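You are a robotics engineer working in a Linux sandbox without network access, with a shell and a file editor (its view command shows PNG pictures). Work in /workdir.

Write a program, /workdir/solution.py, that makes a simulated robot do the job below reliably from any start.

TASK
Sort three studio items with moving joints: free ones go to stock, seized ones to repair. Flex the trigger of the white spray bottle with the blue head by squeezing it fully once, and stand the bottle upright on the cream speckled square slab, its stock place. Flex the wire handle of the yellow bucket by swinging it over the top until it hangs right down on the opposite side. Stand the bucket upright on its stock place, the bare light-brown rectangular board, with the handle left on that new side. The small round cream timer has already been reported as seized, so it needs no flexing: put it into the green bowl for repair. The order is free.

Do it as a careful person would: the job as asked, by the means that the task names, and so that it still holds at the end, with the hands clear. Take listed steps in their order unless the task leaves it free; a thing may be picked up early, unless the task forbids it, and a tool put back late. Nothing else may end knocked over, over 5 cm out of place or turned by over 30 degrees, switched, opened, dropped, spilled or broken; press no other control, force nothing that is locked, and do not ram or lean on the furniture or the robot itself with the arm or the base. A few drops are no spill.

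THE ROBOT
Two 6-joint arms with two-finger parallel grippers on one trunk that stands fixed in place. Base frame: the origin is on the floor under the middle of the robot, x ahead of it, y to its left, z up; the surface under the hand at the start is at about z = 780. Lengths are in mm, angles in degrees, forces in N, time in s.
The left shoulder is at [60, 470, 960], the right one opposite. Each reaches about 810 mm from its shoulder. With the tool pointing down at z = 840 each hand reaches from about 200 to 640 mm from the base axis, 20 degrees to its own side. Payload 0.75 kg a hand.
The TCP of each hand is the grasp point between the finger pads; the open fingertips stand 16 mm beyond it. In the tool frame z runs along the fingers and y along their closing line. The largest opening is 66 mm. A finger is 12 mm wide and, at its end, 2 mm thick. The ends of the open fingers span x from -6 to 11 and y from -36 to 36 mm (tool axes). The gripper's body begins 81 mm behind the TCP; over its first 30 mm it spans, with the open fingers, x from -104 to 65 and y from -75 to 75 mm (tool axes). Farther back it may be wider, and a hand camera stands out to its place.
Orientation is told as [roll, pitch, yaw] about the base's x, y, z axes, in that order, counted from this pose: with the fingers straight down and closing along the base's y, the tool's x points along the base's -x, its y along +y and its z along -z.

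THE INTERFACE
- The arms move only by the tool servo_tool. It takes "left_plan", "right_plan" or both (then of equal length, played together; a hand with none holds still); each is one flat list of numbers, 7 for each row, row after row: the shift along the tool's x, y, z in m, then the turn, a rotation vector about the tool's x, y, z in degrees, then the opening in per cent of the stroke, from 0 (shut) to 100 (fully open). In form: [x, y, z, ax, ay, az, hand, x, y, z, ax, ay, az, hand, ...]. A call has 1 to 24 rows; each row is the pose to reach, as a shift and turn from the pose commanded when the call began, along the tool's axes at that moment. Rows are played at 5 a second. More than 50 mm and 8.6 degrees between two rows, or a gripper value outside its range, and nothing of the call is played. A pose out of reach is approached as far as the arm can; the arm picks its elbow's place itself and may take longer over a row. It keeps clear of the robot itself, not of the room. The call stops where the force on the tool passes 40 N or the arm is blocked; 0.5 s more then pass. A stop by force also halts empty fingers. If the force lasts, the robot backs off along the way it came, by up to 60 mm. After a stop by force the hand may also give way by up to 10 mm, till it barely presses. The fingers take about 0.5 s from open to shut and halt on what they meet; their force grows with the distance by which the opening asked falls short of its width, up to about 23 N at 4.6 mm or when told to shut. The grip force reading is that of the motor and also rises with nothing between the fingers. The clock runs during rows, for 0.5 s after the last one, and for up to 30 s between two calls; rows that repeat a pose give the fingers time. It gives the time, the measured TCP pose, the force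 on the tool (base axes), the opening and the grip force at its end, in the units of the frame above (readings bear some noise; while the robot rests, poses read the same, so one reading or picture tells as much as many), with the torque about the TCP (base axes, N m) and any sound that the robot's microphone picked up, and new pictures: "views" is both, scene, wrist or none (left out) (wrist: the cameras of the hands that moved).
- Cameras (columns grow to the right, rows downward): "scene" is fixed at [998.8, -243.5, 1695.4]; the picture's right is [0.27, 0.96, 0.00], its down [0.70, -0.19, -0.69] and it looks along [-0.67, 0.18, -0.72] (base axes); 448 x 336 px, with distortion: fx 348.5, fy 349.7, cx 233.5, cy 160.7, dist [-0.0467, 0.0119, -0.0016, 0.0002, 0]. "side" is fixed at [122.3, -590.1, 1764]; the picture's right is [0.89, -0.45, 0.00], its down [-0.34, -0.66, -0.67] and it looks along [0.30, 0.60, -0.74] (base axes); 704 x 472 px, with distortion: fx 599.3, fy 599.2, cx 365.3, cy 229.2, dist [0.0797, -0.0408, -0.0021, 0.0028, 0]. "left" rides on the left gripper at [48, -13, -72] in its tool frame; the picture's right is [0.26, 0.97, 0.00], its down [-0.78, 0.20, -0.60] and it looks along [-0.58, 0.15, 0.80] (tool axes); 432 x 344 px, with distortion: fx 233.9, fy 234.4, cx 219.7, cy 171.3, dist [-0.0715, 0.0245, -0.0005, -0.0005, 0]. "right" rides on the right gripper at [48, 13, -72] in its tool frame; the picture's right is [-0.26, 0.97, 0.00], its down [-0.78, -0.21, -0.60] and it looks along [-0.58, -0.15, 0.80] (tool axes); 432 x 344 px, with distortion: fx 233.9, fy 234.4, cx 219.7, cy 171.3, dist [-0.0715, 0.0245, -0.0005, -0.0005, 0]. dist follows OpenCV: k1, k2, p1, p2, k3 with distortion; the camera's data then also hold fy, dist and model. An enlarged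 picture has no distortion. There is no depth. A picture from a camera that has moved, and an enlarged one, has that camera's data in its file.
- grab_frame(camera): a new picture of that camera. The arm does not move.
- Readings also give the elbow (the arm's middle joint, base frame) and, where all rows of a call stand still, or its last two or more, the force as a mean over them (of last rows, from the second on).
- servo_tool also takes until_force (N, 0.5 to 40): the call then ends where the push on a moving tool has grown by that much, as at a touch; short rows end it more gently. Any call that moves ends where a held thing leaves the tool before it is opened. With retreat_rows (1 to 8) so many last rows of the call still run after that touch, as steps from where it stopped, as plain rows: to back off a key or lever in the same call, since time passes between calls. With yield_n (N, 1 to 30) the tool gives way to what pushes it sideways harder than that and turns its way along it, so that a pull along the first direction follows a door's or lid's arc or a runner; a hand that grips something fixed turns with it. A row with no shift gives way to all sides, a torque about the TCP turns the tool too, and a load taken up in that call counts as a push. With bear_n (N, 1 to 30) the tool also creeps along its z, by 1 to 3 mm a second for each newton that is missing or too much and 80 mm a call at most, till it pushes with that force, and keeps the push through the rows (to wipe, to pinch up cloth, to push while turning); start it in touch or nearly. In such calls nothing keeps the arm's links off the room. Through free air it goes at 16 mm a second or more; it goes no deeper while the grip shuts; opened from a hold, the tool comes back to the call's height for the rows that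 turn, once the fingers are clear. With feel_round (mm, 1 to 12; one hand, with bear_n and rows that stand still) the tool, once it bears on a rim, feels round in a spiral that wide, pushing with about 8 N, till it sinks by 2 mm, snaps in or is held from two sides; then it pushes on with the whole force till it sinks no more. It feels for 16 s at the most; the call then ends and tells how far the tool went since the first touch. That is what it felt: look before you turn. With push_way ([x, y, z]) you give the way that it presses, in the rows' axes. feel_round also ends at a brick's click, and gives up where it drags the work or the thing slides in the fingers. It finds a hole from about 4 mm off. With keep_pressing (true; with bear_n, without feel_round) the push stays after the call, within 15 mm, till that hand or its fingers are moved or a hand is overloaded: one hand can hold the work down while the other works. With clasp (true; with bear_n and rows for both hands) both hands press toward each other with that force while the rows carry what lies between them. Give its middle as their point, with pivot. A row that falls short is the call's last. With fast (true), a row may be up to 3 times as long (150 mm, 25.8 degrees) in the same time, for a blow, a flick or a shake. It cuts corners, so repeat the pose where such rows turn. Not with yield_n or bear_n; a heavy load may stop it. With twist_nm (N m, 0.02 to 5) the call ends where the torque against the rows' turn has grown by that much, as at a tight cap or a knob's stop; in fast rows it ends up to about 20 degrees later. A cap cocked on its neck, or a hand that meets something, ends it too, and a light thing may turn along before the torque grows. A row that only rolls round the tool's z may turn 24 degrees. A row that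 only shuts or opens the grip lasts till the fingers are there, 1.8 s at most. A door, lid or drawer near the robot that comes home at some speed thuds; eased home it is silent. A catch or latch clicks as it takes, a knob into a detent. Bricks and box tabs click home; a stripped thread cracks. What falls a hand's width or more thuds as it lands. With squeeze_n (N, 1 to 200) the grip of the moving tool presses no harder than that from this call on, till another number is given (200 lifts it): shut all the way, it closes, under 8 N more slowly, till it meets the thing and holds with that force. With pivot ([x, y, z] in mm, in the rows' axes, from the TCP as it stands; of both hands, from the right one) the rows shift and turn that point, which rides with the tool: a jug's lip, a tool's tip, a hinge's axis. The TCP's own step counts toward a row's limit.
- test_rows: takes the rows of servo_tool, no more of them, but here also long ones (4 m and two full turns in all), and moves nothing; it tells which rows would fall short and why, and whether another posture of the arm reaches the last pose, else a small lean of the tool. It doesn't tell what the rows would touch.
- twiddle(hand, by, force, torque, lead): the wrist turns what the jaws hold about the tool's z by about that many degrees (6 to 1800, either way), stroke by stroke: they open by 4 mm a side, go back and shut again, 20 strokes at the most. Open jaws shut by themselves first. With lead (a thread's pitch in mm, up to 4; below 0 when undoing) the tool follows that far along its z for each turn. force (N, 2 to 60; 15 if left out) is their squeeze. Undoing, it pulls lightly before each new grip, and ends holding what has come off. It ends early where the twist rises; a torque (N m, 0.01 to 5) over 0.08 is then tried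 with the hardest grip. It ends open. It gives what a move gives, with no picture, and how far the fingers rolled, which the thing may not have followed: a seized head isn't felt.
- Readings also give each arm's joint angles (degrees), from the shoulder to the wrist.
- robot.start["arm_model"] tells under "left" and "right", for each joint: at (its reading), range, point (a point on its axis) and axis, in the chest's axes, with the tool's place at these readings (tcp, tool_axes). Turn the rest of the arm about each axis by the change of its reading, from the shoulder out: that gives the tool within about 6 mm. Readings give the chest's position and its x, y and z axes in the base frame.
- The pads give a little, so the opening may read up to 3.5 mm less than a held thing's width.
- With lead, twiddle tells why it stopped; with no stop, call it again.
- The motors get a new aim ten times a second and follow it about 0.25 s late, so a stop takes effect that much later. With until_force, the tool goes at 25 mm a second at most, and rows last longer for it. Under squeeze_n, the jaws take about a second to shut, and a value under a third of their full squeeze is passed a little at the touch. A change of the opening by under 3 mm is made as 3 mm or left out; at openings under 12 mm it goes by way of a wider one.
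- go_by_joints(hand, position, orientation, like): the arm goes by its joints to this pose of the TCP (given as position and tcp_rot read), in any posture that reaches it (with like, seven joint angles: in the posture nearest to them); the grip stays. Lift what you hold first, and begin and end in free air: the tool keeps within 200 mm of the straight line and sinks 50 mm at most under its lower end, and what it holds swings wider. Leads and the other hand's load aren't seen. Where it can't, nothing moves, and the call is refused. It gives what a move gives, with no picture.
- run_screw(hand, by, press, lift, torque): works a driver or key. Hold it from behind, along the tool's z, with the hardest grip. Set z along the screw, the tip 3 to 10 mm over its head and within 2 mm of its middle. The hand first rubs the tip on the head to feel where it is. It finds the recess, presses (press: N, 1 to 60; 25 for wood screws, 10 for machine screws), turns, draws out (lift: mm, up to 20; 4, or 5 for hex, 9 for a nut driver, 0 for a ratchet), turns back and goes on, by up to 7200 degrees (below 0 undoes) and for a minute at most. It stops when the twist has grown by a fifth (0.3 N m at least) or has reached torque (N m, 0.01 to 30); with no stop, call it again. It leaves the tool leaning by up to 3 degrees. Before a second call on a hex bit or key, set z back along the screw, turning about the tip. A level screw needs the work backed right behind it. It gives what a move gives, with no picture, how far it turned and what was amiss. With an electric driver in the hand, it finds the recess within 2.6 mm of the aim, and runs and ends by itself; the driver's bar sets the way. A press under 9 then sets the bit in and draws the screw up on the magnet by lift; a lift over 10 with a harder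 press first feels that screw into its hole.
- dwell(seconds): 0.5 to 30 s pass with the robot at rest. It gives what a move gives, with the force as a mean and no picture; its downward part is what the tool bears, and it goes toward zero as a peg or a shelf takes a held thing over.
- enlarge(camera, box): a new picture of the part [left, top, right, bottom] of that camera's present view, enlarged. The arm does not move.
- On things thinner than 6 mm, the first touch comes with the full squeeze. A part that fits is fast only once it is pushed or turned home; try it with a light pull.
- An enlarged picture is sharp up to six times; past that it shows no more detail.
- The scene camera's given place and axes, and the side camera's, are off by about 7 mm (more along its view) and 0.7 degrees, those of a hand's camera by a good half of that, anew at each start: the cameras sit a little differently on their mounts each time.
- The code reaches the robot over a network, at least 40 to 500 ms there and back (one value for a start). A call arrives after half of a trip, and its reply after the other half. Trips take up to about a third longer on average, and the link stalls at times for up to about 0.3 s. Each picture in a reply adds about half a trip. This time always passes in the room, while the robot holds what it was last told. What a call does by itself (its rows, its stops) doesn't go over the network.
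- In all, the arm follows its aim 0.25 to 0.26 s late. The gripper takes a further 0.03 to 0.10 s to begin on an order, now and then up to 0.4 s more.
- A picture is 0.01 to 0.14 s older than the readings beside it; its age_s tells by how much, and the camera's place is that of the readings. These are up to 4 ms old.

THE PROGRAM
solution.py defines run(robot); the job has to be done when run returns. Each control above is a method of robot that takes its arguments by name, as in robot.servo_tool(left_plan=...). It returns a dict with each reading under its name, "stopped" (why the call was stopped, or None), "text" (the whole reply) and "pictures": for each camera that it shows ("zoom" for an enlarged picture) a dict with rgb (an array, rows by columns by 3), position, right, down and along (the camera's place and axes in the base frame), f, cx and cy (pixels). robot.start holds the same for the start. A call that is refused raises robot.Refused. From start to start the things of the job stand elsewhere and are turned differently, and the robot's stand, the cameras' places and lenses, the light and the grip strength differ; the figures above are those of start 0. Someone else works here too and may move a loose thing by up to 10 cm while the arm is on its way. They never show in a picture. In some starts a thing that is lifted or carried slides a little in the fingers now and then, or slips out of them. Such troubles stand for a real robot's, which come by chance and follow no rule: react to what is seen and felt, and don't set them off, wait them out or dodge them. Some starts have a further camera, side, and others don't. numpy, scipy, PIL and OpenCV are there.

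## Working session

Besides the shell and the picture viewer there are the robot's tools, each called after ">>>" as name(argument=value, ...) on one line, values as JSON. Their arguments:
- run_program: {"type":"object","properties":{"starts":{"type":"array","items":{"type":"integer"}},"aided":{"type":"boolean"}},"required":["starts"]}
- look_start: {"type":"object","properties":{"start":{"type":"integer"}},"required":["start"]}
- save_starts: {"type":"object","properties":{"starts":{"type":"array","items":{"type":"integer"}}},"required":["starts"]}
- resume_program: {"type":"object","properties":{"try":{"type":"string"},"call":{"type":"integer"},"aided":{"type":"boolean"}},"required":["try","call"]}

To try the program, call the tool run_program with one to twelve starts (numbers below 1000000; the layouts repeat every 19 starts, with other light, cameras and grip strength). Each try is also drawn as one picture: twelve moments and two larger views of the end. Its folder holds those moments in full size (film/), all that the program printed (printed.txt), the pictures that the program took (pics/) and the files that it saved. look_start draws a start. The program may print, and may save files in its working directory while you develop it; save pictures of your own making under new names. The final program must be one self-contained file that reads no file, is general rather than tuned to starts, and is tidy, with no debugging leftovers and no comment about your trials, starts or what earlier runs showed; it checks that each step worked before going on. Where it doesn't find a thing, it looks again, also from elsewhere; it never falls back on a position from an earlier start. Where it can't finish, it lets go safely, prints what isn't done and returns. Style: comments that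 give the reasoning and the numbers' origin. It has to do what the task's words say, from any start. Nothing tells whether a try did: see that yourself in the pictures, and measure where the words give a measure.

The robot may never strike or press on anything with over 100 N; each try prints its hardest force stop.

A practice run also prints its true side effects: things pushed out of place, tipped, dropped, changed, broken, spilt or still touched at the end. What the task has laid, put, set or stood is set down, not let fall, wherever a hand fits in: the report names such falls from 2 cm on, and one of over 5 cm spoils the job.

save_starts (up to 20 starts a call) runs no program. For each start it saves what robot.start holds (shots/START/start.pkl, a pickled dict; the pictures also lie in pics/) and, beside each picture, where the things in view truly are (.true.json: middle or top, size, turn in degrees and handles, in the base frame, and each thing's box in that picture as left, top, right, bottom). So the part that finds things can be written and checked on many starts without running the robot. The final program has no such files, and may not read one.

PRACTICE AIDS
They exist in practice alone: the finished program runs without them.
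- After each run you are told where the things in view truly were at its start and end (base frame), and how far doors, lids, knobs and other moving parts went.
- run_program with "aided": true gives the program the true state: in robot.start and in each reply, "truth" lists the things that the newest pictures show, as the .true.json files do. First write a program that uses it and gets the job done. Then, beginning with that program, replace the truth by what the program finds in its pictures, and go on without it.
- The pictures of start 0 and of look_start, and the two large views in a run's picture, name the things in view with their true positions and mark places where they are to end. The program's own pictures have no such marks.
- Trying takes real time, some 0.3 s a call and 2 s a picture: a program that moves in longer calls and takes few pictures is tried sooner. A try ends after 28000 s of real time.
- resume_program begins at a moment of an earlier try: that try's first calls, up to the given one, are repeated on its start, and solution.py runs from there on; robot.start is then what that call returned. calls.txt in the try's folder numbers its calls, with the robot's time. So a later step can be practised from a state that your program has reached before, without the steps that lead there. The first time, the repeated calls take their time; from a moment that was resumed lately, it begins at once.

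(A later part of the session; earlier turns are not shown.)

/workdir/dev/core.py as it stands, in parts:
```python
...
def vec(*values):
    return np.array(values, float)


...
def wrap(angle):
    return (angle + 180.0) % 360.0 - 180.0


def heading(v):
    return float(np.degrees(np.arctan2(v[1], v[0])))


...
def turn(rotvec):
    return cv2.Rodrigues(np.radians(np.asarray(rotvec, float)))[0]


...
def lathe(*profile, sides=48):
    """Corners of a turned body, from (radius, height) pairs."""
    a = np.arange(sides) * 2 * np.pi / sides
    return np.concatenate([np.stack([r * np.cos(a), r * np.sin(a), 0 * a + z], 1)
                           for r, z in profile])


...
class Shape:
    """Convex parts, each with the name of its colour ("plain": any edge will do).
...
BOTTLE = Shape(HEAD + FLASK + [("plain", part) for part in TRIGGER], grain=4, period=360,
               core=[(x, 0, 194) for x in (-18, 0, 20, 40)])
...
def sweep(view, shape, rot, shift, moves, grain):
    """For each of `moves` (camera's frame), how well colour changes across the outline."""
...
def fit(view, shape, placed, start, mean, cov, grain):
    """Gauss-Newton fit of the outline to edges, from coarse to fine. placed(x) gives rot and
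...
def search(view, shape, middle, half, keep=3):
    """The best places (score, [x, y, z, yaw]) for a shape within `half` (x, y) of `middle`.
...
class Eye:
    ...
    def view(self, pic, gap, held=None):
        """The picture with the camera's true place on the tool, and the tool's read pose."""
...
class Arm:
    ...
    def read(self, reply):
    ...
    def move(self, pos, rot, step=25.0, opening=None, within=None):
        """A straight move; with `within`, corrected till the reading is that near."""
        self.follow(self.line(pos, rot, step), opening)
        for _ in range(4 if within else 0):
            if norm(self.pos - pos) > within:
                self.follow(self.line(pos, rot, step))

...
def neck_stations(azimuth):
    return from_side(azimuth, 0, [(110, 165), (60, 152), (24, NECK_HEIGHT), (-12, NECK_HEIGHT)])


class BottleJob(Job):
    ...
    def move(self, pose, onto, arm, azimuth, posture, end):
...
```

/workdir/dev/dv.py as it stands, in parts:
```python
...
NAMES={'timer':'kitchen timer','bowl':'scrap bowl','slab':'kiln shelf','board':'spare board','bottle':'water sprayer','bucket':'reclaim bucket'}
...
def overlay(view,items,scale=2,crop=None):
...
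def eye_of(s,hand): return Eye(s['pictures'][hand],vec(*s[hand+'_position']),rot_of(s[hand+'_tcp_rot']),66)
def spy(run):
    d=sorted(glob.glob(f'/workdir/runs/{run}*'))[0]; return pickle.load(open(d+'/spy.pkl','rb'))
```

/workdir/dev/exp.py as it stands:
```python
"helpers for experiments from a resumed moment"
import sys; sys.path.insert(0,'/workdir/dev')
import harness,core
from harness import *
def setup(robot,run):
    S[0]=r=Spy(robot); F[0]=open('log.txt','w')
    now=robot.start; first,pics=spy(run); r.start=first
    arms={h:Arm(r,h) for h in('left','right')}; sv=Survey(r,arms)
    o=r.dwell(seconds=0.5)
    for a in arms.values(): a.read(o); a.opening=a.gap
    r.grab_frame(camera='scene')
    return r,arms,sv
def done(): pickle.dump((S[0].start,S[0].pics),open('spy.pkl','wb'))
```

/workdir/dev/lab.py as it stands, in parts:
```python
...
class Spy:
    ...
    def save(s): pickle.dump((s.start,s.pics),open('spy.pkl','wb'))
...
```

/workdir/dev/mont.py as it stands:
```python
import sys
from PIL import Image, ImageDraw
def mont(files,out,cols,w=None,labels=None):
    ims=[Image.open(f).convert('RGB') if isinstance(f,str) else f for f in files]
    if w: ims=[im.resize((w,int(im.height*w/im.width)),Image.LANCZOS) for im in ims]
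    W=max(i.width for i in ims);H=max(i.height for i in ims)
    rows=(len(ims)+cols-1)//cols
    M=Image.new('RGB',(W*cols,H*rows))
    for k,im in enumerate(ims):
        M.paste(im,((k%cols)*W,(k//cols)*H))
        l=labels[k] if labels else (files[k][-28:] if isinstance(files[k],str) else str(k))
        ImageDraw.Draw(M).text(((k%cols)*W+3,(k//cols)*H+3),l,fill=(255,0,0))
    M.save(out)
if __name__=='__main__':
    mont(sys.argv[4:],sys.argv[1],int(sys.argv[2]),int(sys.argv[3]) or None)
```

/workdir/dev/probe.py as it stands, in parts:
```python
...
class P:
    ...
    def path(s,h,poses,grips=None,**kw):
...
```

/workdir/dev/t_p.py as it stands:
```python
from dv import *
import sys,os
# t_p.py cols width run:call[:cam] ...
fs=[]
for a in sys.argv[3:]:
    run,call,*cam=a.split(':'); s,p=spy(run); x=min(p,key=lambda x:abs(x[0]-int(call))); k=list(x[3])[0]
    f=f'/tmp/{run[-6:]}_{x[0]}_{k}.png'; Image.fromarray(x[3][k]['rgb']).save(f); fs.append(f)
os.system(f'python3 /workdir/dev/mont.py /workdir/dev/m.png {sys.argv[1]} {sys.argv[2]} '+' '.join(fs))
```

>>> resume_program(try="035_start314", call=194, aided=true)

```text
start 314: the program ran to its end; ended at 267 s after 28 calls; force stops 0; side effects: none; picture: runs/039_start314/film.png
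truly, at the start (base frame, mm): kitchen timer middle [373.0, 285.0, 797.0], turned 162.0 degrees; scrap bowl middle [339.0, 500.0, 806.0], turned -101.0 degrees; reclaim bucket handle middle [297.0, -240.0, 1018.0], turned to 93.0 degrees (shut 93.0, open -93.0); trigger of the water sprayer middle [520.0, 92.0, 939.0], turned to -0.0 degrees (shut 0.0, open 22.0); water sprayer middle [520.0, 63.0, 882.0], turned -90.0 degrees; kiln shelf middle [527.0, 269.0, 785.0], turned 94.0 degrees; reclaim bucket middle [430.0, -240.0, 912.0], turned -90.0 degrees; spare board middle [350.0, 20.0, 783.0], turned -90.0 degrees; dial middle [373.0, 285.0, 828.0], turned to 0.0 degrees (shut 0.0, open 355.0); pat of clay middle [553.0, -496.0, 800.0], turned -2.0 degrees; pat of clay middle [553.0, -400.0, 800.0], turned -90.0 degrees
truly, at the end (base frame, mm): kitchen timer middle [339.0, 504.0, 804.0], turned -163.0 degrees; scrap bowl middle [339.0, 500.0, 806.0], turned -101.0 degrees; reclaim bucket handle middle [297.0, -240.0, 1018.0], turned to 93.0 degrees (shut 93.0, open -93.0); trigger of the water sprayer middle [534.0, 305.0, 949.0], turned to -0.0 degrees (shut 0.0, open 22.0); water sprayer middle [531.0, 275.0, 892.0], turned -94.0 degrees; kiln shelf middle [527.0, 269.0, 785.0], turned 94.0 degrees; reclaim bucket middle [430.0, -240.0, 912.0], turned -90.0 degrees; spare board middle [350.0, 20.0, 783.0], turned -90.0 degrees; paper pattern middle [670.0, 290.0, 781.0], its own corners [[541.0, 327.0, 780.0], [618.0, 169.0, 780.0], [789.0, 252.0, 786.0], [727.0, 380.0, 787.0]], 100% lying open; sgraffito tool middle [723.0, 174.0, 794.0], turned -80.0 degrees; pencil middle [722.0, 201.0, 784.0], turned -33.0 degrees; clay scrap middle [658.0, 445.0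, 792.0], turned -87.0 degrees; clay scrap middle [697.0, 408.0, 783.0], turned -90.0 degrees; clay scrap middle [730.0, 432.0, 789.0], turned -89.0 degrees; clay scrap middle [766.0, 354.0, 782.0], turned -90.0 degrees; dial middle [339.0, 504.0, 835.0], turned to 0.0 degrees (shut 0.0, open 355.0)
truly, parts that move: reclaim bucket handle turns from 93 (shut) to -93 (open) degrees: 93 at the start, 93 to 93 on the way, 93 at the end; trigger of the water sprayer turns from 0 (shut) to 22 (open) degrees: -0 at the start, -0 to -0 on the way, -0 at the end; dial turns from 0 (shut) to 355 (open) degrees: 0 at the start, 0 to 0 on the way, 0 at the end
time: 250.4
left_position: [518.4, 252.8, 942.8]
left_tcp_rot: [18.0, -81.4, -22.8]
left_wrist_force: [-0.1, -1.0, -3.6]
left_moment: [-0.07, -0.35, 0.14]
left_finger_gap: 28.6
left_finger_force: 20.3
left_joint angles: [37.7, 20.7, 0.0, 125.2, 41.8, -54.3, -25.0]
left_elbow: [188.1, 371.1, 1220.0]
right_position: [300.8, -470.1, 1158.2]
right_tcp_rot: [-0.4, 0.4, 0.1]
right_wrist_force: [-0.3, -0.9, 1.4]
right_moment: [-0.01, 0.0, 0.02]
right_finger_gap: 66.0
right_finger_force: 0.0
right_joint angles: [0.3, -19.2, 0.0, 90.8, -0.4, 108.9, 0.0]
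right_elbow: [18.1, -469.9, 1262.8]
left joints allow a turn about the tool's z of: [150.0, -200.0]
chest position: [-0.0, -0.2, 960.1]
chest axes: [[1.0, 0.0, 0.0001], [0.0, 1.0, 0.0001], [-0.0001, -0.0001, 1.0]]
stopped in row 12 (left hand): the force on the tool changed by as much as was asked; the commanded pose now lies on the row's line, as
start [518.5 252.6 942.8] 28.6 [ 0.  -0.3 -3.7] [524.0, 276.0, 894.0] -95.0 5 [788.0, 1000.0] [527.0, 269.0, 785.0]
0 [518.5 252.8 942.8] 28.5 [ 3.6 -3.5 -5.1] [524.0, 276.0, 894.0] -95.0 5 [788.0, 1000.0] [527.0, 269.0, 785.0]
1 [518.3 252.4 942.8] 28.5 [ 4.3 -4.7 -6.2] [524.0, 276.0, 894.0] -95.0 5 [788.0, 1000.0] [527.0, 269.0, 785.0]
2 [518.2 252.7 942.8] 28.5 [ 6.8 -6.3 -8.5] [524.0, 276.0, 894.0] -95.0 5 [788.0, 1000.0] [527.0, 269.0, 785.0]
3 [518.  253.  942.9] 28.5 [  8.   -6.7 -10.8] [524.0, 276.0, 894.0] -95.0 5 [788.0, 1000.0] [527.0, 269.0, 785.0]
4 [517.8 253.2 942.8] 28.5 [  6.1  -5.1 -10.8] [524.0, 277.0, 894.0] -95.0 5 [788.0, 1000.0] [527.0, 269.0, 785.0]
5 [517.6 253.5 942.7] 28.5 [  5.8  -4.  -12.6] [523.0, 277.0, 894.0] -95.0 5 [788.0, 999.0] [527.0, 269.0, 785.0]
6 [517.4 253.6 942.7] 28.5 [  5.8  -5.5 -14. ] [523.0, 278.0, 894.0] -95.0 5 [789.0, 999.0] [527.0, 269.0, 785.0]
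open [517.3 253.8 945.5] 43.5 [  4.9  -3.9 -11.4] [531.0, 275.0, 892.0] -94.0 0 [790.0, 994.0] [527.0, 269.0, 785.0]
```

```bash
cd /workdir; cat > solution.py <<'E'
import sys; sys.path.insert(0,'/workdir/dev')
from exp import *
def run(robot):
    r,arms,sv=setup(robot,'035_start316')
    a=arms['left']; a.opening=0; a.side=vec(0,1,0,0,0,0)
    def show(tag):
        r.grab_frame(camera='scene'); r.grab_frame(camera='left'); t=r.th['water sprayer']; print(tag,a.pos,a.gap,a.force,t['centre'],t['yaw'],t.get('tilt'),t['foot_top_z'])
    show('start')
    p,R=a.pos,a.rot
    for z in (8,14,20,26,32,45,60):
        a.move(p+z*UP,R,step=8); show(z)
    done()
E
```

```text
(no output)
```

>>> resume_program(try="035_start316", call=131, aided=true)

```text
start 316: the program ran to its end; ended at 213 s after 25 calls; force stops 0; side effects: mister is still touched; picture: runs/040_start316/film.png
truly, at the start (base frame, mm): kitchen timer middle [272.0, 221.0, 797.0], turned 138.0 degrees; scrap bowl middle [300.0, 360.0, 806.0], turned -90.0 degrees; reclaim bucket handle middle [297.0, -240.0, 1018.0], turned to 93.0 degrees (shut 93.0, open -93.0); trigger of the water sprayer middle [531.0, 71.0, 939.0], turned to -0.0 degrees (shut 0.0, open 22.0); water sprayer middle [528.0, 42.0, 882.0], turned -97.0 degrees; kiln shelf middle [499.0, 316.0, 785.0], turned 175.0 degrees; reclaim bucket middle [430.0, -240.0, 912.0], turned -90.0 degrees; spare board middle [350.0, 20.0, 783.0], turned -90.0 degrees; dial middle [272.0, 221.0, 828.0], turned to 0.0 degrees (shut 0.0, open 355.0); pat of clay middle [553.0, -496.0, 800.0], turned -2.0 degrees; pat of clay middle [553.0, -400.0, 800.0], turned -90.0 degrees
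truly, at the end (base frame, mm): kitchen timer middle [304.0, 361.0, 804.0], turned 165.0 degrees; scrap bowl middle [300.0, 360.0, 806.0], turned -90.0 degrees; reclaim bucket handle middle [297.0, -240.0, 1018.0], turned to 93.0 degrees (shut 93.0, open -93.0); trigger of the water sprayer middle [527.0, 70.0, 982.0], turned to -0.0 degrees (shut 0.0, open 22.0); water sprayer middle [528.0, 41.0, 924.0], turned -95.0 degrees; kiln shelf middle [499.0, 316.0, 785.0], turned 175.0 degrees; reclaim bucket middle [430.0, -240.0, 912.0], turned -90.0 degrees; spare board middle [350.0, 20.0, 783.0], turned -90.0 degrees; clay slab middle [728.0, 4.0, 796.0], turned -90.0 degrees; ware board middle [727.0, -8.0, 783.0], turned -90.0 degrees; sgraffito tool middle [723.0, 174.0, 794.0], turned -80.0 degrees; slip brush middle [702.0, -192.0, 841.0], turned -56.0 degrees; pencil middle [722.0, 201.0, 784.0], turned -33.0 degrees; slip cup middle [742.0, -192.0, 808.0], turned -90.0 degrees; paper pattern middle [670.0, 290.0, 781.0], its own corners [[541.0, 327.0, 780.0], [618.0, 169.0, 780.0], [789.0, 252.0, 786.0], [727.0, 380.0, 787.0]], 100% lying open; slip tub middle [862.0, 178.0, 852.0], turned -90.0 degrees
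truly, parts that move: reclaim bucket handle turns from 93 (shut) to -93 (open) degrees: 93 at the start, 93 to 93 on the way, 93 at the end; trigger of the water sprayer turns from 0 (shut) to 22 (open) degrees: -0 at the start, -0 to 22 on the way, -0 at the end; dial turns from 0 (shut) to 355 (open) degrees: 0 at the start, 0 to 0 on the way, 0 at the end; left table drawer slides from 0 (shut) to 330 (open) mm: 0 at the start, 0 to 0 on the way, 0 at the end
start [518.7  18.6 926. ] 29.1 [-6.7  7.6  3.8] [528.0, 41.0, 882.0] -96.0 0 [780.0, 984.0]
8 [518.8  19.8 926.1] 29.1 [  5.3  -8.8 -10.9] [528.0, 42.0, 882.0] -96.0 0 [780.0, 984.0]
14 [518.8  18.8 932.4] 29.1 [  9.1 -16.3 -14.2] [528.0, 41.0, 888.0] -96.0 1 [786.0, 991.0]
20 [519.5  19.4 948.8] 31.2 [  9.4 -15.4 -11.5] [529.0, 43.0, 884.0] -95.0 3 [780.0, 989.0]
26 [518.6  19.3 951. ] 30.3 [ 13.5 -20.5 -13.2] [528.0, 42.0, 886.0] -95.0 3 [782.0, 991.0]
32 [518.4  18.2 956.2] 30.3 [ -0.7   1.9 -12.2] [527.0, 41.0, 893.0] -95.0 3 [789.0, 998.0]
45 [518.4  18.5 971.1] 30.3 [  1.3  -1.1 -14. ] [527.0, 41.0, 907.0] -95.0 4 [803.0, 1012.0]
60 [517.5  18.3 988.3] 30.3 [  1.6  -5.7 -13.2] [528.0, 41.0, 924.0] -95.0 4 [819.0, 1028.0]
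```

```bash
cd /workdir/dev; cat > t_hold.py <<'E'
from dv import *
import sys
def grip_seen(view, eye, station):
    point, rot = station
    def placed(x):
        axes = eye.rot.T @ turn(x[3:]) @ rot.T
        return axes, eye.rot.T @ (x[:3] - eye.pos) - axes @ point
    moves = np.mgrid[-8:35:1.5, 0:1, -12:13:2].reshape(3, -1).T
    fits = []
    for tilt in (-16, -8, 0, 8, 16, 24):
        start = vec(0, 0, 0, 0, tilt, 0)
        score = sweep(view, BOTTLE, *placed(start), moves @ eye.rot, 2)
        start[:3] = moves[np.argmax(score)]
        x, _, support = fit(view, BOTTLE, placed, start, np.zeros(6), np.diag([15, 2, 8, 6, 12, 3]) ** 2, 3)
        fits.append((support, x, score.max()))
    return fits, placed
ims=[]
def go(run,base,calls,az=None):
    s,p=spy(run); s0,_=spy(base)
    for n,name,kw,pics,th in p:
        if n in calls:
            hand=kw['camera']; eye=eye_of(s0,hand); view=eye.view(pics[hand],calls[n]); t=th['water sprayer']
            toolrot=view.rot@eye.rot.T; a=wrap(heading(toolrot[:,2])-t['yaw']-180)
            t0=time.time(); fits,placed=grip_seen(view,eye,neck_stations(a)[-1])
            print(run,n,'az %.0f'%a,'true',t['centre'],t.get('tilt'),'tcp',view.tcp,'%.1fs'%(time.time()-t0))
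            for f in fits: print('     %.2f %.2f'%(f[0],f[2]),f[1])
            b=max(fits,key=lambda f:f[0]); ims.append(overlay(view,[(BOTTLE,placed(b[1]))],1))
if __name__=='__main__':
    s,p=spy('040_start316'); L=[x[0] for x in p if x[2].get('camera')=='left']; print(L)
    go('040_start316','035_start316',{L[0]:29.1,L[3]:31.2,L[7]:30.3})
    go('035_start314','035_start314',{133:28.4,155:44,186:27.9})
    fs=[]
    for i,im in enumerate(ims): im.save(f'/tmp/h{i}.png'); fs.append(f'/tmp/h{i}.png')
    import os; os.system('python3 mont.py m.png 3 520 '+' '.join(fs))
E
python3 t_hold.py
```

```text
[4, 7, 10, 13, 16, 19, 22, 25]
040_start316 4 az -91 true [528.0, 41.0, 882.0] 0 tcp [517.6  19.3 925.3] 0.2s
     0.38 0.34 [  7.3  -0.4   4.6   2.3 -12.2  -1.1]
     0.45 0.35 [-2.6  0.1  3.6  2.3 -3.3 -0.6]
     0.55 0.40 [-1.4  0.3  0.3  2.4 -0.2  0. ]
     0.42 0.38 [-1.6 -0.2 -5.8  2.7  6.8  0.1]
     0.40 0.36 [-10.5   0.2  -8.8   3.   15.1   0.2]
     0.25 0.21 [-1.7  0.2 -4.5  2.3 22.8 -0. ]
040_start316 13 az -92 true [529.0, 43.0, 884.0] 3 tcp [518.6  19.8 948.1] 0.2s
     0.35 0.39 [ 13.7   0.4   9.4   1.4 -10.   -0.2]
     0.38 0.41 [17.5  0.3  0.8  0.3 -2.1 -0.6]
     0.37 0.46 [ 5.9  0.7  5.5 -0.1  2.1 -1.7]
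     0.43 0.48 [3.9 0.7 3.9 2.6 5.4 0.8]
     0.45 0.43 [-0.2 -0.4 -2.5  1.8 15.   0.5]
     0.43 0.43 [  0.1  -0.3 -11.5   2.   23.2   0.4]
040_start316 25 az -92 true [528.0, 41.0, 924.0] 4 tcp [516.9  18.9 987.8] 0.2s
     0.41 0.39 [ 17.9   0.5   7.8   3.6 -12.1   2. ]
     0.36 0.39 [16.4  0.4  1.3  0.  -1.8 -1.3]
     0.35 0.45 [ 7.4  0.7  4.9 -0.   1.5 -1.7]
     0.40 0.45 [ 2.   0.   4.4  2.1  6.2 -0.1]
     0.40 0.44 [ 2.9 -0.1 -4.9  2.1 15.2  0.6]
     0.41 0.43 [  0.4  -0.2 -11.2   2.3  22.7   0.7]
035_start314 133 az -90 true [520.0, 59.0, 883.0] 1 tcp [515.3  33.1 926.8] 0.2s
     0.39 0.36 [ 3.6 -0.5  4.2  0.8 -7.7 -2.1]
     0.43 0.39 [-1.9  0.5  5.1  1.5 -4.9 -0.6]
     0.55 0.39 [-0.4  0.3  0.5  2.2 -0.4  1. ]
     0.45 0.41 [-0.4 -0.6 -5.6  2.   6.5  0.8]
     0.39 0.35 [ -4.4   0.1 -11.1   2.1  14.4   0.4]
     0.31 0.29 [-3.2  0.  -3.5  1.  23.5 -0.4]
035_start314 155 az -93 true [501.0, 53.0, 885.0] 11 tcp [514.7  34.  950.6] 0.2s
     0.20 0.18 [24.3  0.2  3.9  5.3 -4.7 -2.1]
     0.21 0.21 [22.  -1.7 -2.8 -0.5  3.6 -1.3]
     0.23 0.22 [18.5 -0.8 -0.8 -0.1  4.6 -1.6]
     0.24 0.24 [17.7 -1.1 -3.8  3.6  9.1 -0.5]
     0.19 0.25 [ 6.5  0.3 -1.3  3.  14.6 -0.5]
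     0.20 0.25 [-1.   0.3 -5.   3.4 23.3  0.2]
035_start314 186 az -90 true [502.0, 56.0, 885.0] 9 tcp [505.8  31.4 930.8] 0.2s
     0.29 0.26 [16.8 -0.1  7.   1.6 -9.5 -0.7]
     0.30 0.26 [ 7.6 -0.3  9.2  1.3 -4.1 -1. ]
     0.30 0.27 [ 0.8  0.3 -2.1  1.6  2.7 -0.3]
     0.32 0.31 [ 3.6  1.3  0.  -0.2  9.6 -2.4]
     0.33 0.32 [ 5.7  0.3 -6.4  1.8 14.5  1. ]
     0.33 0.30 [-5.2  0.1 -8.3  1.5 23.3  0. ]
```

View /workdir/dev/m.png

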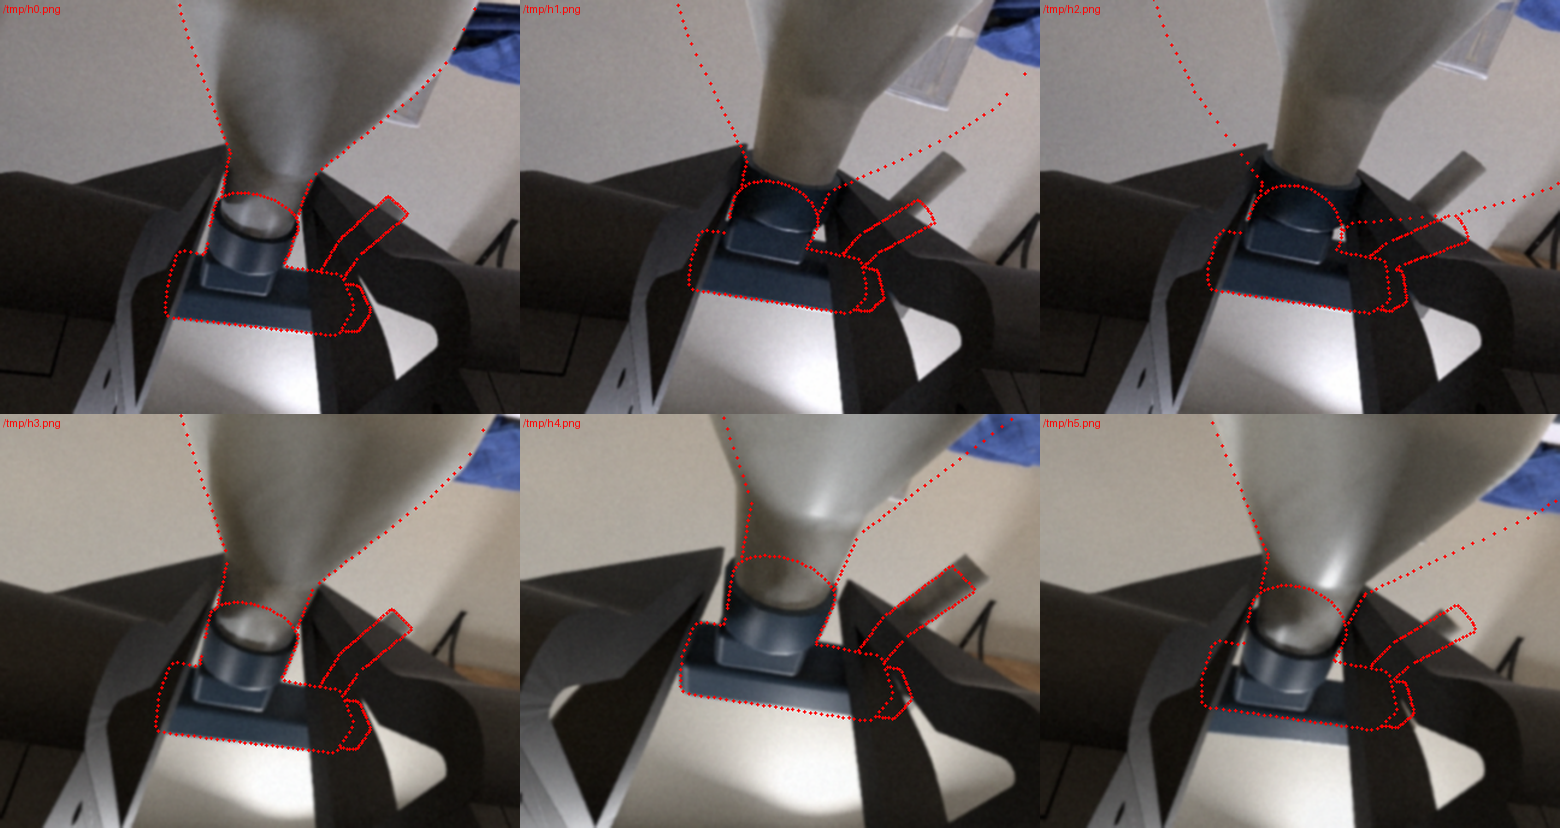

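```bash
cd /workdir/dev; python3 - <<'E'
s=open('t_hold.py').read()
i=s.index('def grip_seen'); j=s.index('ims=[]')
s=s[:i]+'''HELD = Shape([("white", FLASK[2][1]), ("white", lathe((13.9, 130.5), (13.9, 153.5), sides=24))] + HEAD[::-1]
             + [("plain", TRIGGER[1])], grain=4, core=[(0, 0, 125), (0, 0, 140)])
def grip_seen(view, eye, station):
    point, rot = station
    def placed(x):
        axes = eye.rot.T @ turn(x[3:]) @ rot.T
        return axes, eye.rot.T @ (x[:3] - eye.pos) - axes @ point
    moves = np.mgrid[-8:35:1.0, -1:2, -12:13:1.5].reshape(3, -1).T
    fits = []
    for tilt in range(-12,25,4):
        start = vec(0, 0, 0, 0, tilt, 0)
        score = sweep(view, HELD, *placed(start), moves @ eye.rot, 1.5)
        start[:3] = moves[np.argmax(score)]
        x, _, support = fit(view, HELD, placed, start, np.zeros(6), np.diag([15, 2, 8, 6, 12, 3]) ** 2, 3)
        fits.append((support, x, score.max()))
    return fits, placed
'''+s[j:]
s=s.replace('(BOTTLE,placed','(HELD,placed').replace("for f in fits: print","for f in sorted(fits,key=lambda f:-f[0])[:4]: print")
open('t_hold.py','w').write(s)
E
python3 t_hold.py
```

```text
[4, 7, 10, 13, 16, 19, 22, 25]
040_start316 4 az -91 true [528.0, 41.0, 882.0] 0 tcp [517.6  19.3 925.3] 0.5s
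     0.55 0.36 [-1.9  0.5  1.1  2.2 -0.7 -0.2]
     0.54 0.48 [-1.3  0.3  0.4  2.2 -0.3 -0. ]
     0.54 0.33 [-1.9  0.5  1.1  2.2 -0.7 -0.2]
     0.54 0.39 [-1.3  0.3  0.4  2.2 -0.3 -0. ]
040_start316 13 az -92 true [529.0, 43.0, 884.0] 3 tcp [518.6  19.8 948.1] 0.5s
     0.53 0.39 [19.7  0.4  0.3  0.8 -3.4  0.9]
     0.53 0.47 [19.7  0.4  0.3  0.7 -3.3  0.9]
     0.52 0.48 [19.7  0.4  0.4  0.7 -3.4  0.9]
     0.52 0.37 [19.7  0.4  0.3  0.7 -3.4  0.9]
040_start316 25 az -92 true [528.0, 41.0, 924.0] 4 tcp [516.9  18.9 987.8] 0.5s
     0.51 0.37 [19.9  0.3  0.1  0.9 -3.2  0.9]
     0.50 0.44 [19.9  0.3  0.1  0.9 -3.2  0.9]
     0.49 0.48 [19.8  0.4  0.1  0.9 -3.2  0.9]
     0.49 0.43 [19.8  0.4  0.1  0.9 -3.2  0.9]
035_start314 133 az -90 true [520.0, 59.0, 883.0] 1 tcp [515.3  33.1 926.8] 0.5s
     0.51 0.36 [-0.   0.3  0.2  1.8 -0.3  1. ]
     0.49 0.50 [-0.4  0.4  0.7  2.  -0.6  1. ]
     0.49 0.41 [-0.5  0.4  0.7  2.  -0.6  1. ]
     0.43 0.31 [-0.7  0.4  3.4  1.5 -3.6  0.3]
035_start314 155 az -93 true [501.0, 53.0, 885.0] 11 tcp [514.7  34.  950.6] 0.5s
     0.55 0.33 [21.  -3.2 -7.7  3.2 10.7 -3. ]
     0.52 0.28 [24.  -3.5 -8.2  1.6 19.  -4.3]
     0.51 0.29 [23.9 -3.4 -8.   1.  19.1 -4.8]
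     0.49 0.31 [21.6 -2.9 -7.6  3.4  9.8 -2.1]
035_start314 186 az -90 true [502.0, 56.0, 885.0] 9 tcp [505.8  31.4 930.8] 0.5s
     0.47 0.41 [ 1.1  0.3 -2.4  1.8  2.9 -0.3]
     0.45 0.35 [ 1.   0.3 -2.3  1.8  2.8 -0.3]
     0.43 0.43 [ 1.   0.3 -2.3  1.9  2.8 -0.3]
     0.43 0.31 [ 1.3  1.6  1.5  1.1  9.3 -2.6]
```

View /workdir/dev/m.png

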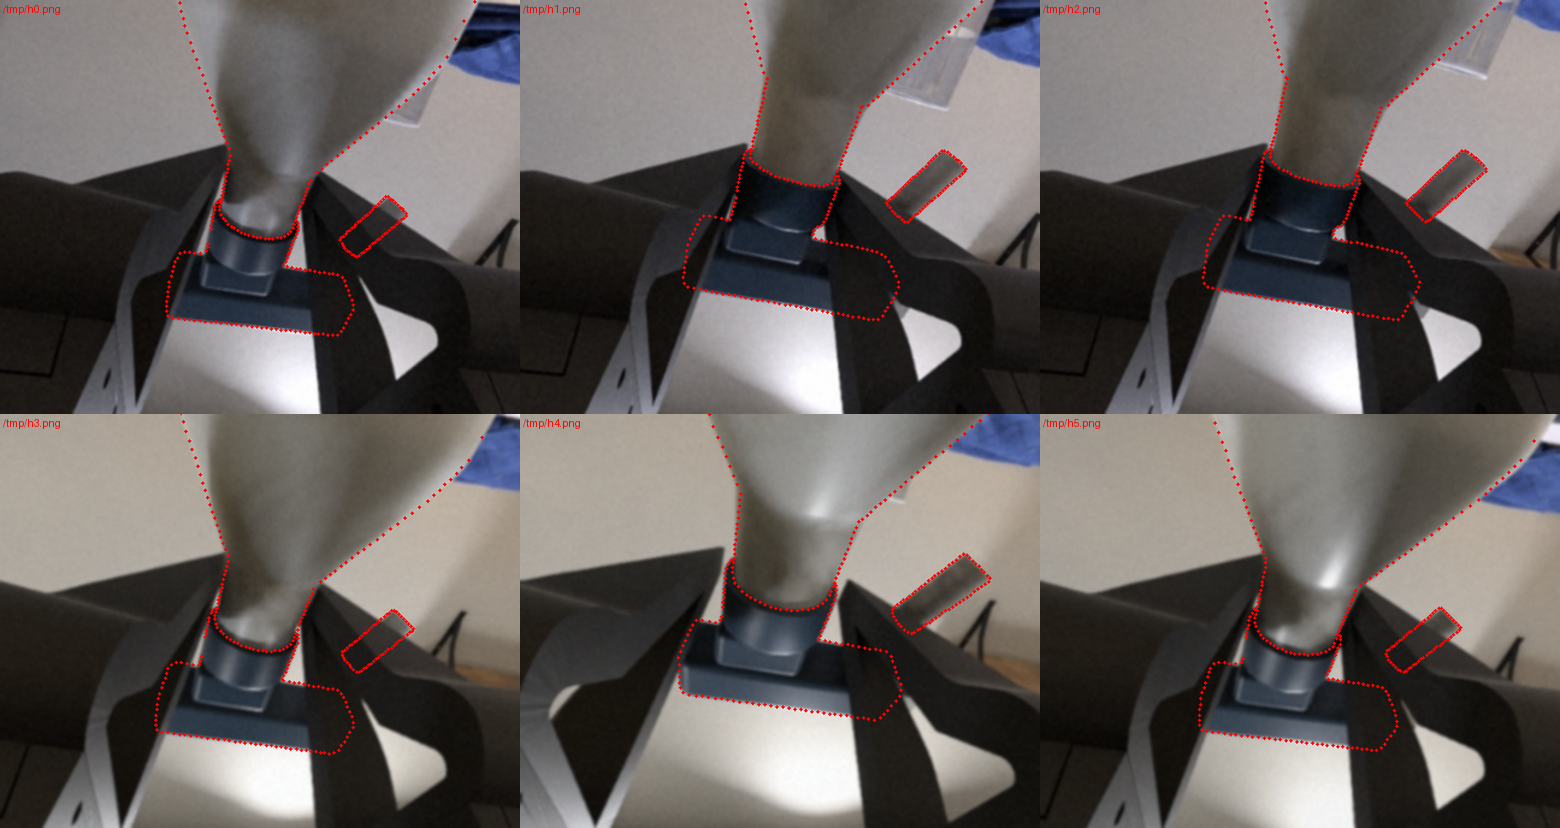

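```bash
cd /workdir/dev; cat > t_hold2.py <<'E'
from t_hold import *
import re,os
for d in sorted(glob.glob('/workdir/runs/0[23][0-9]_*')):
    if not os.path.exists(d+'/log.txt') or not os.path.exists(d+'/spy.pkl'): continue
    L=open(d+'/log.txt').read().split('\n')
    if not L[0].startswith('2 '): continue
    for i,l in enumerate(L):
        if "picked ('bottle'" in l:
            m=[x for x in L[:i] if 'fingers' in x][-1]; n=int(m.split()[0])+1; gap=float(re.search(r'gap ([\d.]+)',m)[1])
            s,p=spy(os.path.basename(d))
            for x in p:
                if x[0]==n and x[2].get('camera') in('left','right') and 'water sprayer' in x[4]:
                    hand=x[2]['camera']; eye=eye_of(s,hand); view=eye.view(x[3][hand],gap); t=x[4]['water sprayer']
                    a=wrap(heading((view.rot@eye.rot.T)[:,2])-t['yaw']-180)
                    fits,placed=grip_seen(view,eye,neck_stations(a)[-1]); b=max(fits,key=lambda f:f[0]); c=max(fits,key=lambda f:f[0]+f[2])
                    print(d[-12:],hand,'az %.0f gap %.1f'%(a,gap),'%.2f %.2f'%(b[0],b[2]),b[1],'| %.2f %.2f'%(c[0],c[2]),c[1])
E
python3 t_hold2.py
```

```text
s/020_start1 right az -88 gap 28.3 0.53 0.39 [-0.1 -0.5  1.8 -1.6 -1.2 -0.3] | 0.53 0.48 [ 0.7 -0.3  1.  -1.  -0.7 -0.4]
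s/020_start1 left az -103 gap 28.6 0.49 0.21 [ 0.3 -0.   1.4  1.2 -0.4  0.8] | 0.49 0.21 [ 0.3 -0.   1.4  1.2 -0.4  0.8]
/020_start11 left az -91 gap 28.6 0.55 0.48 [ 0.2  0.2  0.5  2.4 -0.8  0.7] | 0.55 0.48 [ 0.2  0.2  0.5  2.4 -0.8  0.7]
s/020_start2 left az -90 gap 28.7 0.60 0.40 [ 1.2  0.3  1.3  1.1 -0.4  0.1] | 0.58 0.50 [ 1.1  0.3  1.3  1.1 -0.3  0.1]
s/020_start7 right az -86 gap 28.4 0.53 0.39 [-1.2 -0.7  1.  -3.5 -1.6 -0.5] | 0.53 0.45 [-1.2 -0.7  1.  -3.6 -1.6 -0.5]
s/020_start7 left az -92 gap 28.7 0.57 0.33 [-0.7  0.1 -0.2  2.6 -0.2  1.1] | 0.56 0.52 [-0.7  0.1 -0.2  2.6 -0.2  1.1]
/025_start11 left az -90 gap 29.0 0.58 0.42 [-0.5  0.1  1.2  1.9 -0.2  1.1] | 0.56 0.51 [-0.7  0.1  1.4  1.8 -0.3  1.1]
s/025_start5 left az -102 gap 28.2 0.56 0.34 [ 2.2  0.1 -2.   0.8 -0.3 -0.2] | 0.54 0.47 [ 1.4  0.2 -1.1  0.7 -0.8 -0.2]
s/025_start7 right az -85 gap 27.7 0.54 0.39 [-0.6 -0.6 -1.1 -2.9 -0.5  0.4] | 0.52 0.48 [-0.8 -0.7 -0.9 -3.  -0.6  0.3]
s/025_start7 left az -91 gap 28.7 0.56 0.29 [-1.1 -0.1 -0.7  2.2 -0.4  1.9] | 0.54 0.44 [-1.4 -0.1 -0.5  2.2 -0.4  2. ]
027_start209 left az -86 gap 29.0 0.51 0.44 [-1.4  0.1  0.6 -2.8 -0.2 -1.2] | 0.51 0.44 [-1.4  0.1  0.6 -2.8 -0.2 -1.2]
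027_start213 left az -98 gap 29.0 0.56 0.43 [-1.8  0.3  1.7 -1.5 -0.2 -0.5] | 0.56 0.51 [-1.9  0.3  1.8 -1.6 -0.2 -0.6]
035_start305 right az -88 gap 27.9 0.58 0.32 [ 0.1  0.  -1.4 -0.1 -0.5  0.5] | 0.51 0.52 [-1.5 -0.2  0.  -0.8 -1.2  0.6]
035_start305 left az -103 gap 29.4 0.62 0.37 [ 1.9  3.4 -1.1  2.   0.6 -1.2] | 0.60 0.45 [ 1.3  3.4 -0.6  2.3  0.4 -1.1]
035_start307 left az -89 gap 28.6 0.52 0.34 [-0.6  0.3  0.6  0.6 -0.5  0.5] | 0.51 0.49 [-1.   0.4  1.   0.6 -0.6  0.3]
035_start312 left az -90 gap 28.7 0.56 0.44 [0.7 0.2 2.2 1.7 0.1 1.1] | 0.54 0.50 [0.7 0.2 2.1 1.8 0.1 1.1]
035_start313 left az -90 gap 29.0 0.56 0.50 [-2.2  0.3  0.3  1.7 -0.3 -0.3] | 0.56 0.50 [-2.2  0.3  0.3  1.7 -0.3 -0.3]
035_start314 left az -90 gap 28.4 0.51 0.36 [-0.   0.3  0.2  1.8 -0.3  1. ] | 0.49 0.50 [-0.4  0.4  0.7  2.  -0.6  1. ]
035_start314 left az -90 gap 27.9 0.47 0.41 [ 1.1  0.3 -2.4  1.8  2.9 -0.3] | 0.47 0.41 [ 1.1  0.3 -2.4  1.8  2.9 -0.3]
035_start316 left az -91 gap 29.1 0.56 0.38 [-1.3  0.3  0.4  2.2 -0.4 -0. ] | 0.54 0.49 [-1.9  0.5  1.   2.1 -0.7 -0.2]
035_start317 left az -87 gap 28.1 0.52 0.35 [-2.6  0.9 -0.1 -0.4 -0.1 -1.4] | 0.52 0.48 [-1.7  0.7 -1.1 -0.4  0.4 -1.2]
035_start318 left az -89 gap 29.0 0.61 0.44 [-0.3  0.3  1.8  0.8 -0.3 -0.3] | 0.60 0.52 [-0.3  0.3  1.8  0.8 -0.3 -0.3]
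035_start319 left az -89 gap 28.8 0.57 0.53 [-1.1  0.1  0.2  0.8  0.3  0.7] | 0.57 0.53 [-1.1  0.1  0.2  0.8  0.3  0.7]
035_start320 left az -85 gap 26.9 0.55 0.45 [-0.3  0.5 -0.4 -3.8  0.5 -1.4] | 0.55 0.45 [-0.3  0.5 -0.4 -3.8  0.5 -1.4]
035_start321 left az -87 gap 28.8 0.61 0.41 [-1.3  0.2  0.2 -1.   0.2 -0.4] | 0.60 0.52 [-1.3  0.2  0.2 -1.   0.2 -0.5]
035_start322 right az -99 gap 28.9 0.53 0.36 [-0.3 -0.1  0.4 -2.5 -0.2 -0.5] | 0.53 0.48 [-0.4 -0.1  0.4 -2.4 -0.2 -0.5]
```

```bash
cd /workdir/runs; python3 - <<'E'
import glob,re
for f in sorted(glob.glob('/workdir/runs/0[23][0-9]_*/log.txt')):
    L=open(f).read().split('\n')
    I=[i for i,l in enumerate(L) if "'squeeze': 15" in l]
    for i in I[::2]:
        out=[]
        for l in L[i:i+12]:
            if 'fingers' in l:
                if '66.0,' in l: break
                out.append('%s/%s'%re.search(r'gap ([\d.]+) grip ([\d.]+)',l).groups())
            if 'TRUE trigger' in l: out.append(l.split('trigger')[1])
        print(f[14:-8],*out)
E
awk '$1>=222 && $1<=240' 035_start307/log.txt | cut -c1-200; sed -n '224,232p' 035_start307/calls.txt; awk '$1>=80 && $1<=125' 035_start318/log.txt | grep -v sight | cut -c1-190
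```

```text
025_start11 52.3/15.8  [22.] 52.1/16.1 51.4/30.9
025_start5 52.0/14.5  [22.] 52.0/14.3 51.7/30.6
025_start7 52.1/11.1  [21.8] 52.1/12.1 51.2/19.2
027_start209 51.9/14.6  [22.] 51.9/14.9 51.7/32.1
027_start213 51.8/16.2  [22.] 51.8/15.5 51.2/31.7
035_start305 53.6/12.8  [20.5] 53.6/12.6 52.3/28.8
035_start305 51.4/16.6  [22.] 51.4/16.3 51.1/32.5
035_start307 51.4/14.3  [22.] 51.4/15.0 51.0/32.1
035_start312 51.9/12.0  [22.] 51.9/12.6 51.6/21.7
035_start313 52.3/13.2  [22.] 52.3/13.3 52.1/22.7
035_start314 52.1/12.3  [22.] 52.0/13.1 51.6/19.1
035_start316 51.9/13.0  [22.] 51.9/12.5 51.6/22.3
035_start317 51.8/14.1  [22.] 51.8/13.9 51.6/23.0
035_start318 51.5/14.3  [22.] 51.2/15.2 51.2/24.5
035_start319 52.0/16.1  [22.] 52.0/15.7 51.2/30.7
035_start320 50.8/15.5  [22.] 50.8/14.7 50.4/32.1
035_start321 51.5/14.5  [22.] 51.5/15.3 51.1/32.1
035_start322 52.1/14.5  [22.] 52.0/13.8 50.9/29.5
223 257s fingers right (0,) {} p [ 489.4 -229.9 1160.3] q [  16.    1.   84.   40.   59. -102.] gap 17.0 grip 33.2 F [-12.3  -3.4  -2.8]
224 257s   TRUE handle [-3.6]
226 260s picked ('handle', 18.0, np.float64(32.51275500289762)) p [ 490.1 -231.2 1192.1] q [ 16.   3.  76.  38.  65. -98.] gap 16.8 grip 32.5 F [-16.4  -3.  -15.5]
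227 260s   TRUE bucket [ 484. -239.  944.  -89.    1.]
230 269s STOP stopped in row 3 (right hand): the force on the tool passed its limit at 40 N (the readings are from after the
230 269s PRINT bucket handle swung over and bucket on the board: the right arm was stopped: stopped in row 3 (right hand): the force on the tool passed its limit at 40 N (the readings are from after t
235 281s STOP stopped in row 12 (right hand): the force on the tool changed by as much as was asked; the commanded pose now 
235 281s set_down level 1160.3 p [ 485.3 -226.2 1163.6] q [  16.    1.   86.   43.   58. -104.] gap 16.8 grip 33.0 F [-6.2 -0.7 -5.3]
236 281s   TRUE bucket [ 483. -228.  916.  -89.    2.]
236 281s   TRUE handle [-1.]
237 283s fingers right (30.8,) {} p [ 484.8 -226.5 1163.4] q [  16.    1.   85.   42.   58. -104.] gap 30.9 grip 0.0 F [-10.2  -1.5  -8.6]
238 283s   TRUE bucket [ 483. -225.  912.  -89.    0.]
240 291s travel right p [ 300.1 -470.8 1157.2] q [ -1. -20.  91.   0. 108.  -1.] gap 30.9 grip 0.1 F [6.1 2.1 3.4]
224 257.1 s grab_frame
225 259.1 s servo_tool
226 260.2 s servo_tool
227 260.3 s grab_frame
228 265.9 s servo_tool
229 267.4 s servo_tool
230 269.0 s servo_tool
231 270.1 s servo_tool
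232 275.4 s servo_tool
81 79s   track bottle True [552.1  38.5 790.8  94.8   5.4   5.3   1. ] sup 0.77
83 81s   track bottle True [552.   37.4 790.1  94.6   5.5   5.3   0.6] sup 0.72
86 83s   track bottle True [552.1  36.3 790.1  94.7   5.4   5.2   0.6] sup 0.64
92 89s   track bottle True [551.9  36.4 789.8  94.7   5.5   5.3   0.6] sup 0.70
92 89s close_in bottle err [ 0.5 -0.3  0.4]
98 98s fingers right (0,) {'squeeze': 15} p [544.1  51.2 952.3] q [ 59.  57.  56.  72. -50. -69.] gap 51.5 grip 14.3 F [4.1 7.9 2.6]
99 98s   TRUE bottle [570.  21. 882. -92.   0.]
99 98s   TRUE trigger [22.]
100 100s fingers right (0,) {'squeeze': 15} p [544.1  51.3 952.2] q [ 59.  57.  56.  72. -50. -69.] gap 51.2 grip 15.2 F [3.8 5.7 3.5]
102 101s fingers right (0,) {} p [544.1  51.2 952.2] q [ 59.  57.  56.  72. -50. -69.] gap 51.2 grip 24.5 F [-4.4 -9.7  5.1]
104 103s fingers right (66.0,) {} p [542.4  51.9 950.6] q [ 59.  57.  56.  73. -50. -69.] gap 66.0 grip 0.1 F [-4.  -8.8  3.5]
105 103s   TRUE bottle [569.  15. 882. -90.   0.]
105 103s   TRUE trigger [-0.]
114 113s   TRUE bottle [556.   6. 883. -89.   3.]
114 113s   track bottle True [534.9  30.6 788.9  93.    6.2   5.5   0.7] sup 0.46
119 120s   TRUE bottle [556.   6. 883. -91.   3.]
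119 120s   track bottle True [536.   31.1 789.2  92.4   6.3   5.5   0.6] sup 0.54
124 126s   track bottle True [535.3  31.  789.3  92.2   6.1   5.5   0.6] sup 0.53
124 126s PRINT spray bottle flexed and on the slab: the bottle clings to the fingers; looking again
125 128s fingers right (66.0,) {} p [525.   45.4 965.4] q [ 60.  52.  62.  72. -52. -66.] gap 66.0 grip 0.0 F [11.6 20.1 -8.6]
```

```bash
cd /workdir; cat > solution.py <<'E'
import sys; sys.path.insert(0,'/workdir/dev')
from exp import *
def run(robot):
    t=robot.start['text']; print('\n'.join(l for l in t.split('\n') if not l.startswith(('left','chest')))[:1500])
    r,arms,sv=setup(robot,'035_start307')
    print(r.th['reclaim bucket'],r.th['spare board'])
    done()
E
grep -h "STOP" runs/0[23]*/log.txt | grep -v "as much as was asked" | cut -c1-120; grep -c "" /dev/null
```

```text
51 47s STOP stopped in row 13 (left hand): the held thing left the tool; the commanded pose is now the measured one
225 300s STOP stopped in row 7 (right hand): the held thing left the tool; the commanded pose is now the measured one
230 269s STOP stopped in row 3 (right hand): the force on the tool passed its limit at 40 N (the readings are from after
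51 51s STOP stopped in row 13 (left hand): the held thing left the tool; the commanded pose is now the measured one
0
```

>>> resume_program(try="035_start307", call=230, aided=true)

```text
start 307: the program ran to its end; ended at 271 s after 2 calls; force stops 1, the hardest at 40 N; side effects: reclaim bucket/bail is still touched; picture: runs/041_start307/film.png
truly, at the start (base frame, mm): kitchen timer middle [402.0, 219.0, 797.0], turned 73.0 degrees; scrap bowl middle [354.0, 460.0, 806.0], turned 117.0 degrees; reclaim bucket handle middle [347.0, -240.0, 1018.0], turned to 93.0 degrees (shut 93.0, open -93.0); trigger of the water sprayer middle [570.0, 92.0, 939.0], turned to -0.0 degrees (shut 0.0, open 22.0); water sprayer middle [570.0, 63.0, 882.0], turned -90.0 degrees; kiln shelf middle [553.0, 335.0, 785.0], turned -97.0 degrees; reclaim bucket middle [480.0, -240.0, 912.0], turned -90.0 degrees; spare board middle [400.0, 20.0, 783.0], turned -90.0 degrees; dial middle [402.0, 219.0, 828.0], turned to 0.0 degrees (shut 0.0, open 355.0)
truly, at the end (base frame, mm): kitchen timer middle [356.0, 464.0, 804.0], turned 105.0 degrees; scrap bowl middle [354.0, 460.0, 806.0], turned 117.0 degrees; reclaim bucket handle middle [405.0, 22.0, 1170.0], turned to -2.4 degrees (shut 93.0, open -93.0); trigger of the water sprayer middle [548.0, 383.0, 949.0], turned to -0.0 degrees (shut 0.0, open 22.0); water sprayer middle [549.0, 354.0, 892.0], turned -88.0 degrees; kiln shelf middle [553.0, 335.0, 785.0], turned -97.0 degrees; reclaim bucket middle [399.0, 20.0, 925.0], turned -128.0 degrees; spare board middle [400.0, 20.0, 783.0], turned -90.0 degrees; dial middle [356.0, 464.0, 835.0], turned to 0.1 degrees (shut 0.0, open 355.0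)
truly, parts that move: reclaim bucket handle turns from 93 (shut) to -93 (open) degrees: 93 at the start, -3.6 to 93 on the way, -2.4 at the end; trigger of the water sprayer turns from 0 (shut) to 22 (open) degrees: -0 at the start, -0 to 22 on the way, -0 at the end; dial turns from 0 (shut) to 355 (open) degrees: 0 at the start, 0 to 0.1 on the way, 0.1 at the end
time: 269.0
right_position: [410.3, 31.6, 1183.7]
right_tcp_rot: [-46.8, -31.3, 83.2]
right_wrist_force: [-12.5, -27.8, -20.7]
right_moment: [0.23, -0.38, 0.17]
right_finger_gap: 16.8
right_finger_force: 33.1
right_joint angles: [66.3, 34.1, 0.0, 31.2, -37.9, 75.1, -6.8]
right_elbow: [148.1, -271.2, 1174.9]
right joints allow a turn about the tool's z of: [180.0, -170.0]
stops so far: 1, the hardest at 40 N
stopped in row 3 (right hand): the force on the tool passed its limit at 40 N (the readings are from after the stop); the commanded pose is now the measured one
{'name': 'reclaim bucket', 'centre': [399.0, 20.0, 925.0], 'size': [280.0, 276.0, 265.0], 'yaw': -128.0, 'tilt': 1, 'foot_top_z': [788.0, 1062.0]} {'name': 'spare board', 'centre': [400.0, 20.0, 783.0], 'size': [280.0, 240.0, 7.0], 'yaw': -90.0, 'tilt': 0, 'foot_top_z': [780.0, 787.0]}
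```

```bash
cd /workdir/runs; awk '$1>=125 && $1<=150' 035_start318/log.txt | grep -v "sight" | cut -c1-190 | head -14; cd ../dev; python3 - <<'E'
from dv import *
s,p=spy('035_start318')
print([(t['name'],t['centre'],t['yaw']) for t in s['truth'] if t['name'] in NAMES.values()])
E
python3 t_p.py 3 520 035_start318:92 035_start318:103 035_start318:105 035_start318:114 035_start318:119 035_start318:124
```

```text
125 128s fingers right (66.0,) {} p [525.   45.4 965.4] q [ 60.  52.  62.  72. -52. -66.] gap 66.0 grip 0.0 F [11.6 20.1 -8.6]
130 143s travel right p [ 294.8 -469.4 1157.3] q [ -0. -20.  92.   0. 109.  -0.] gap 66.0 grip 0.0 F [-6.1  1.1 -7.6]
131 143s   TRUE bottle [557.   2. 882. -94.   0.]
132 143s confirm slab True
139 160s travel left p [433.7  -5.8 949. ] q [ 70.  44.  80.  82. -68. -56.] gap 43.9 grip 0.0 F [-7.2 18.7  3.8]
140 160s   track bottle True [564.8  -7.4 768.8  85.9  -0.6  -1.4  -0.6] sup 0.83
142 162s   track bottle True [563.3  -6.5 770.2  84.9  -0.6  -1.9  -0.5] sup 0.76
145 164s   track bottle True [563.3  -6.6 770.6  84.8  -0.5  -2.   -0.5] sup 0.66
145 164s close_in bottle err [-0.9  0.2 -0.4]
147 168s fingers left (0,) {} p [558.4  -6.1 916.9] q [ 57.  57.  58.  82. -55. -65.] gap 29.0 grip 25.1 F [-13.4  19.    4.7]
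[('kitchen timer', [300.0, 164.0, 797.0], -68.0), ('scrap bowl', [350.0, 310.0, 806.0], -90.0), ('water sprayer', [570.0, 13.0, 882.0], -90.0), ('kiln shelf', [554.0, 264.0, 785.0], 83.0), ('reclaim bucket', [480.0, -290.0, 912.0], -90.0), ('spare board', [400.0, -30.0, 783.0], -90.0)]
```

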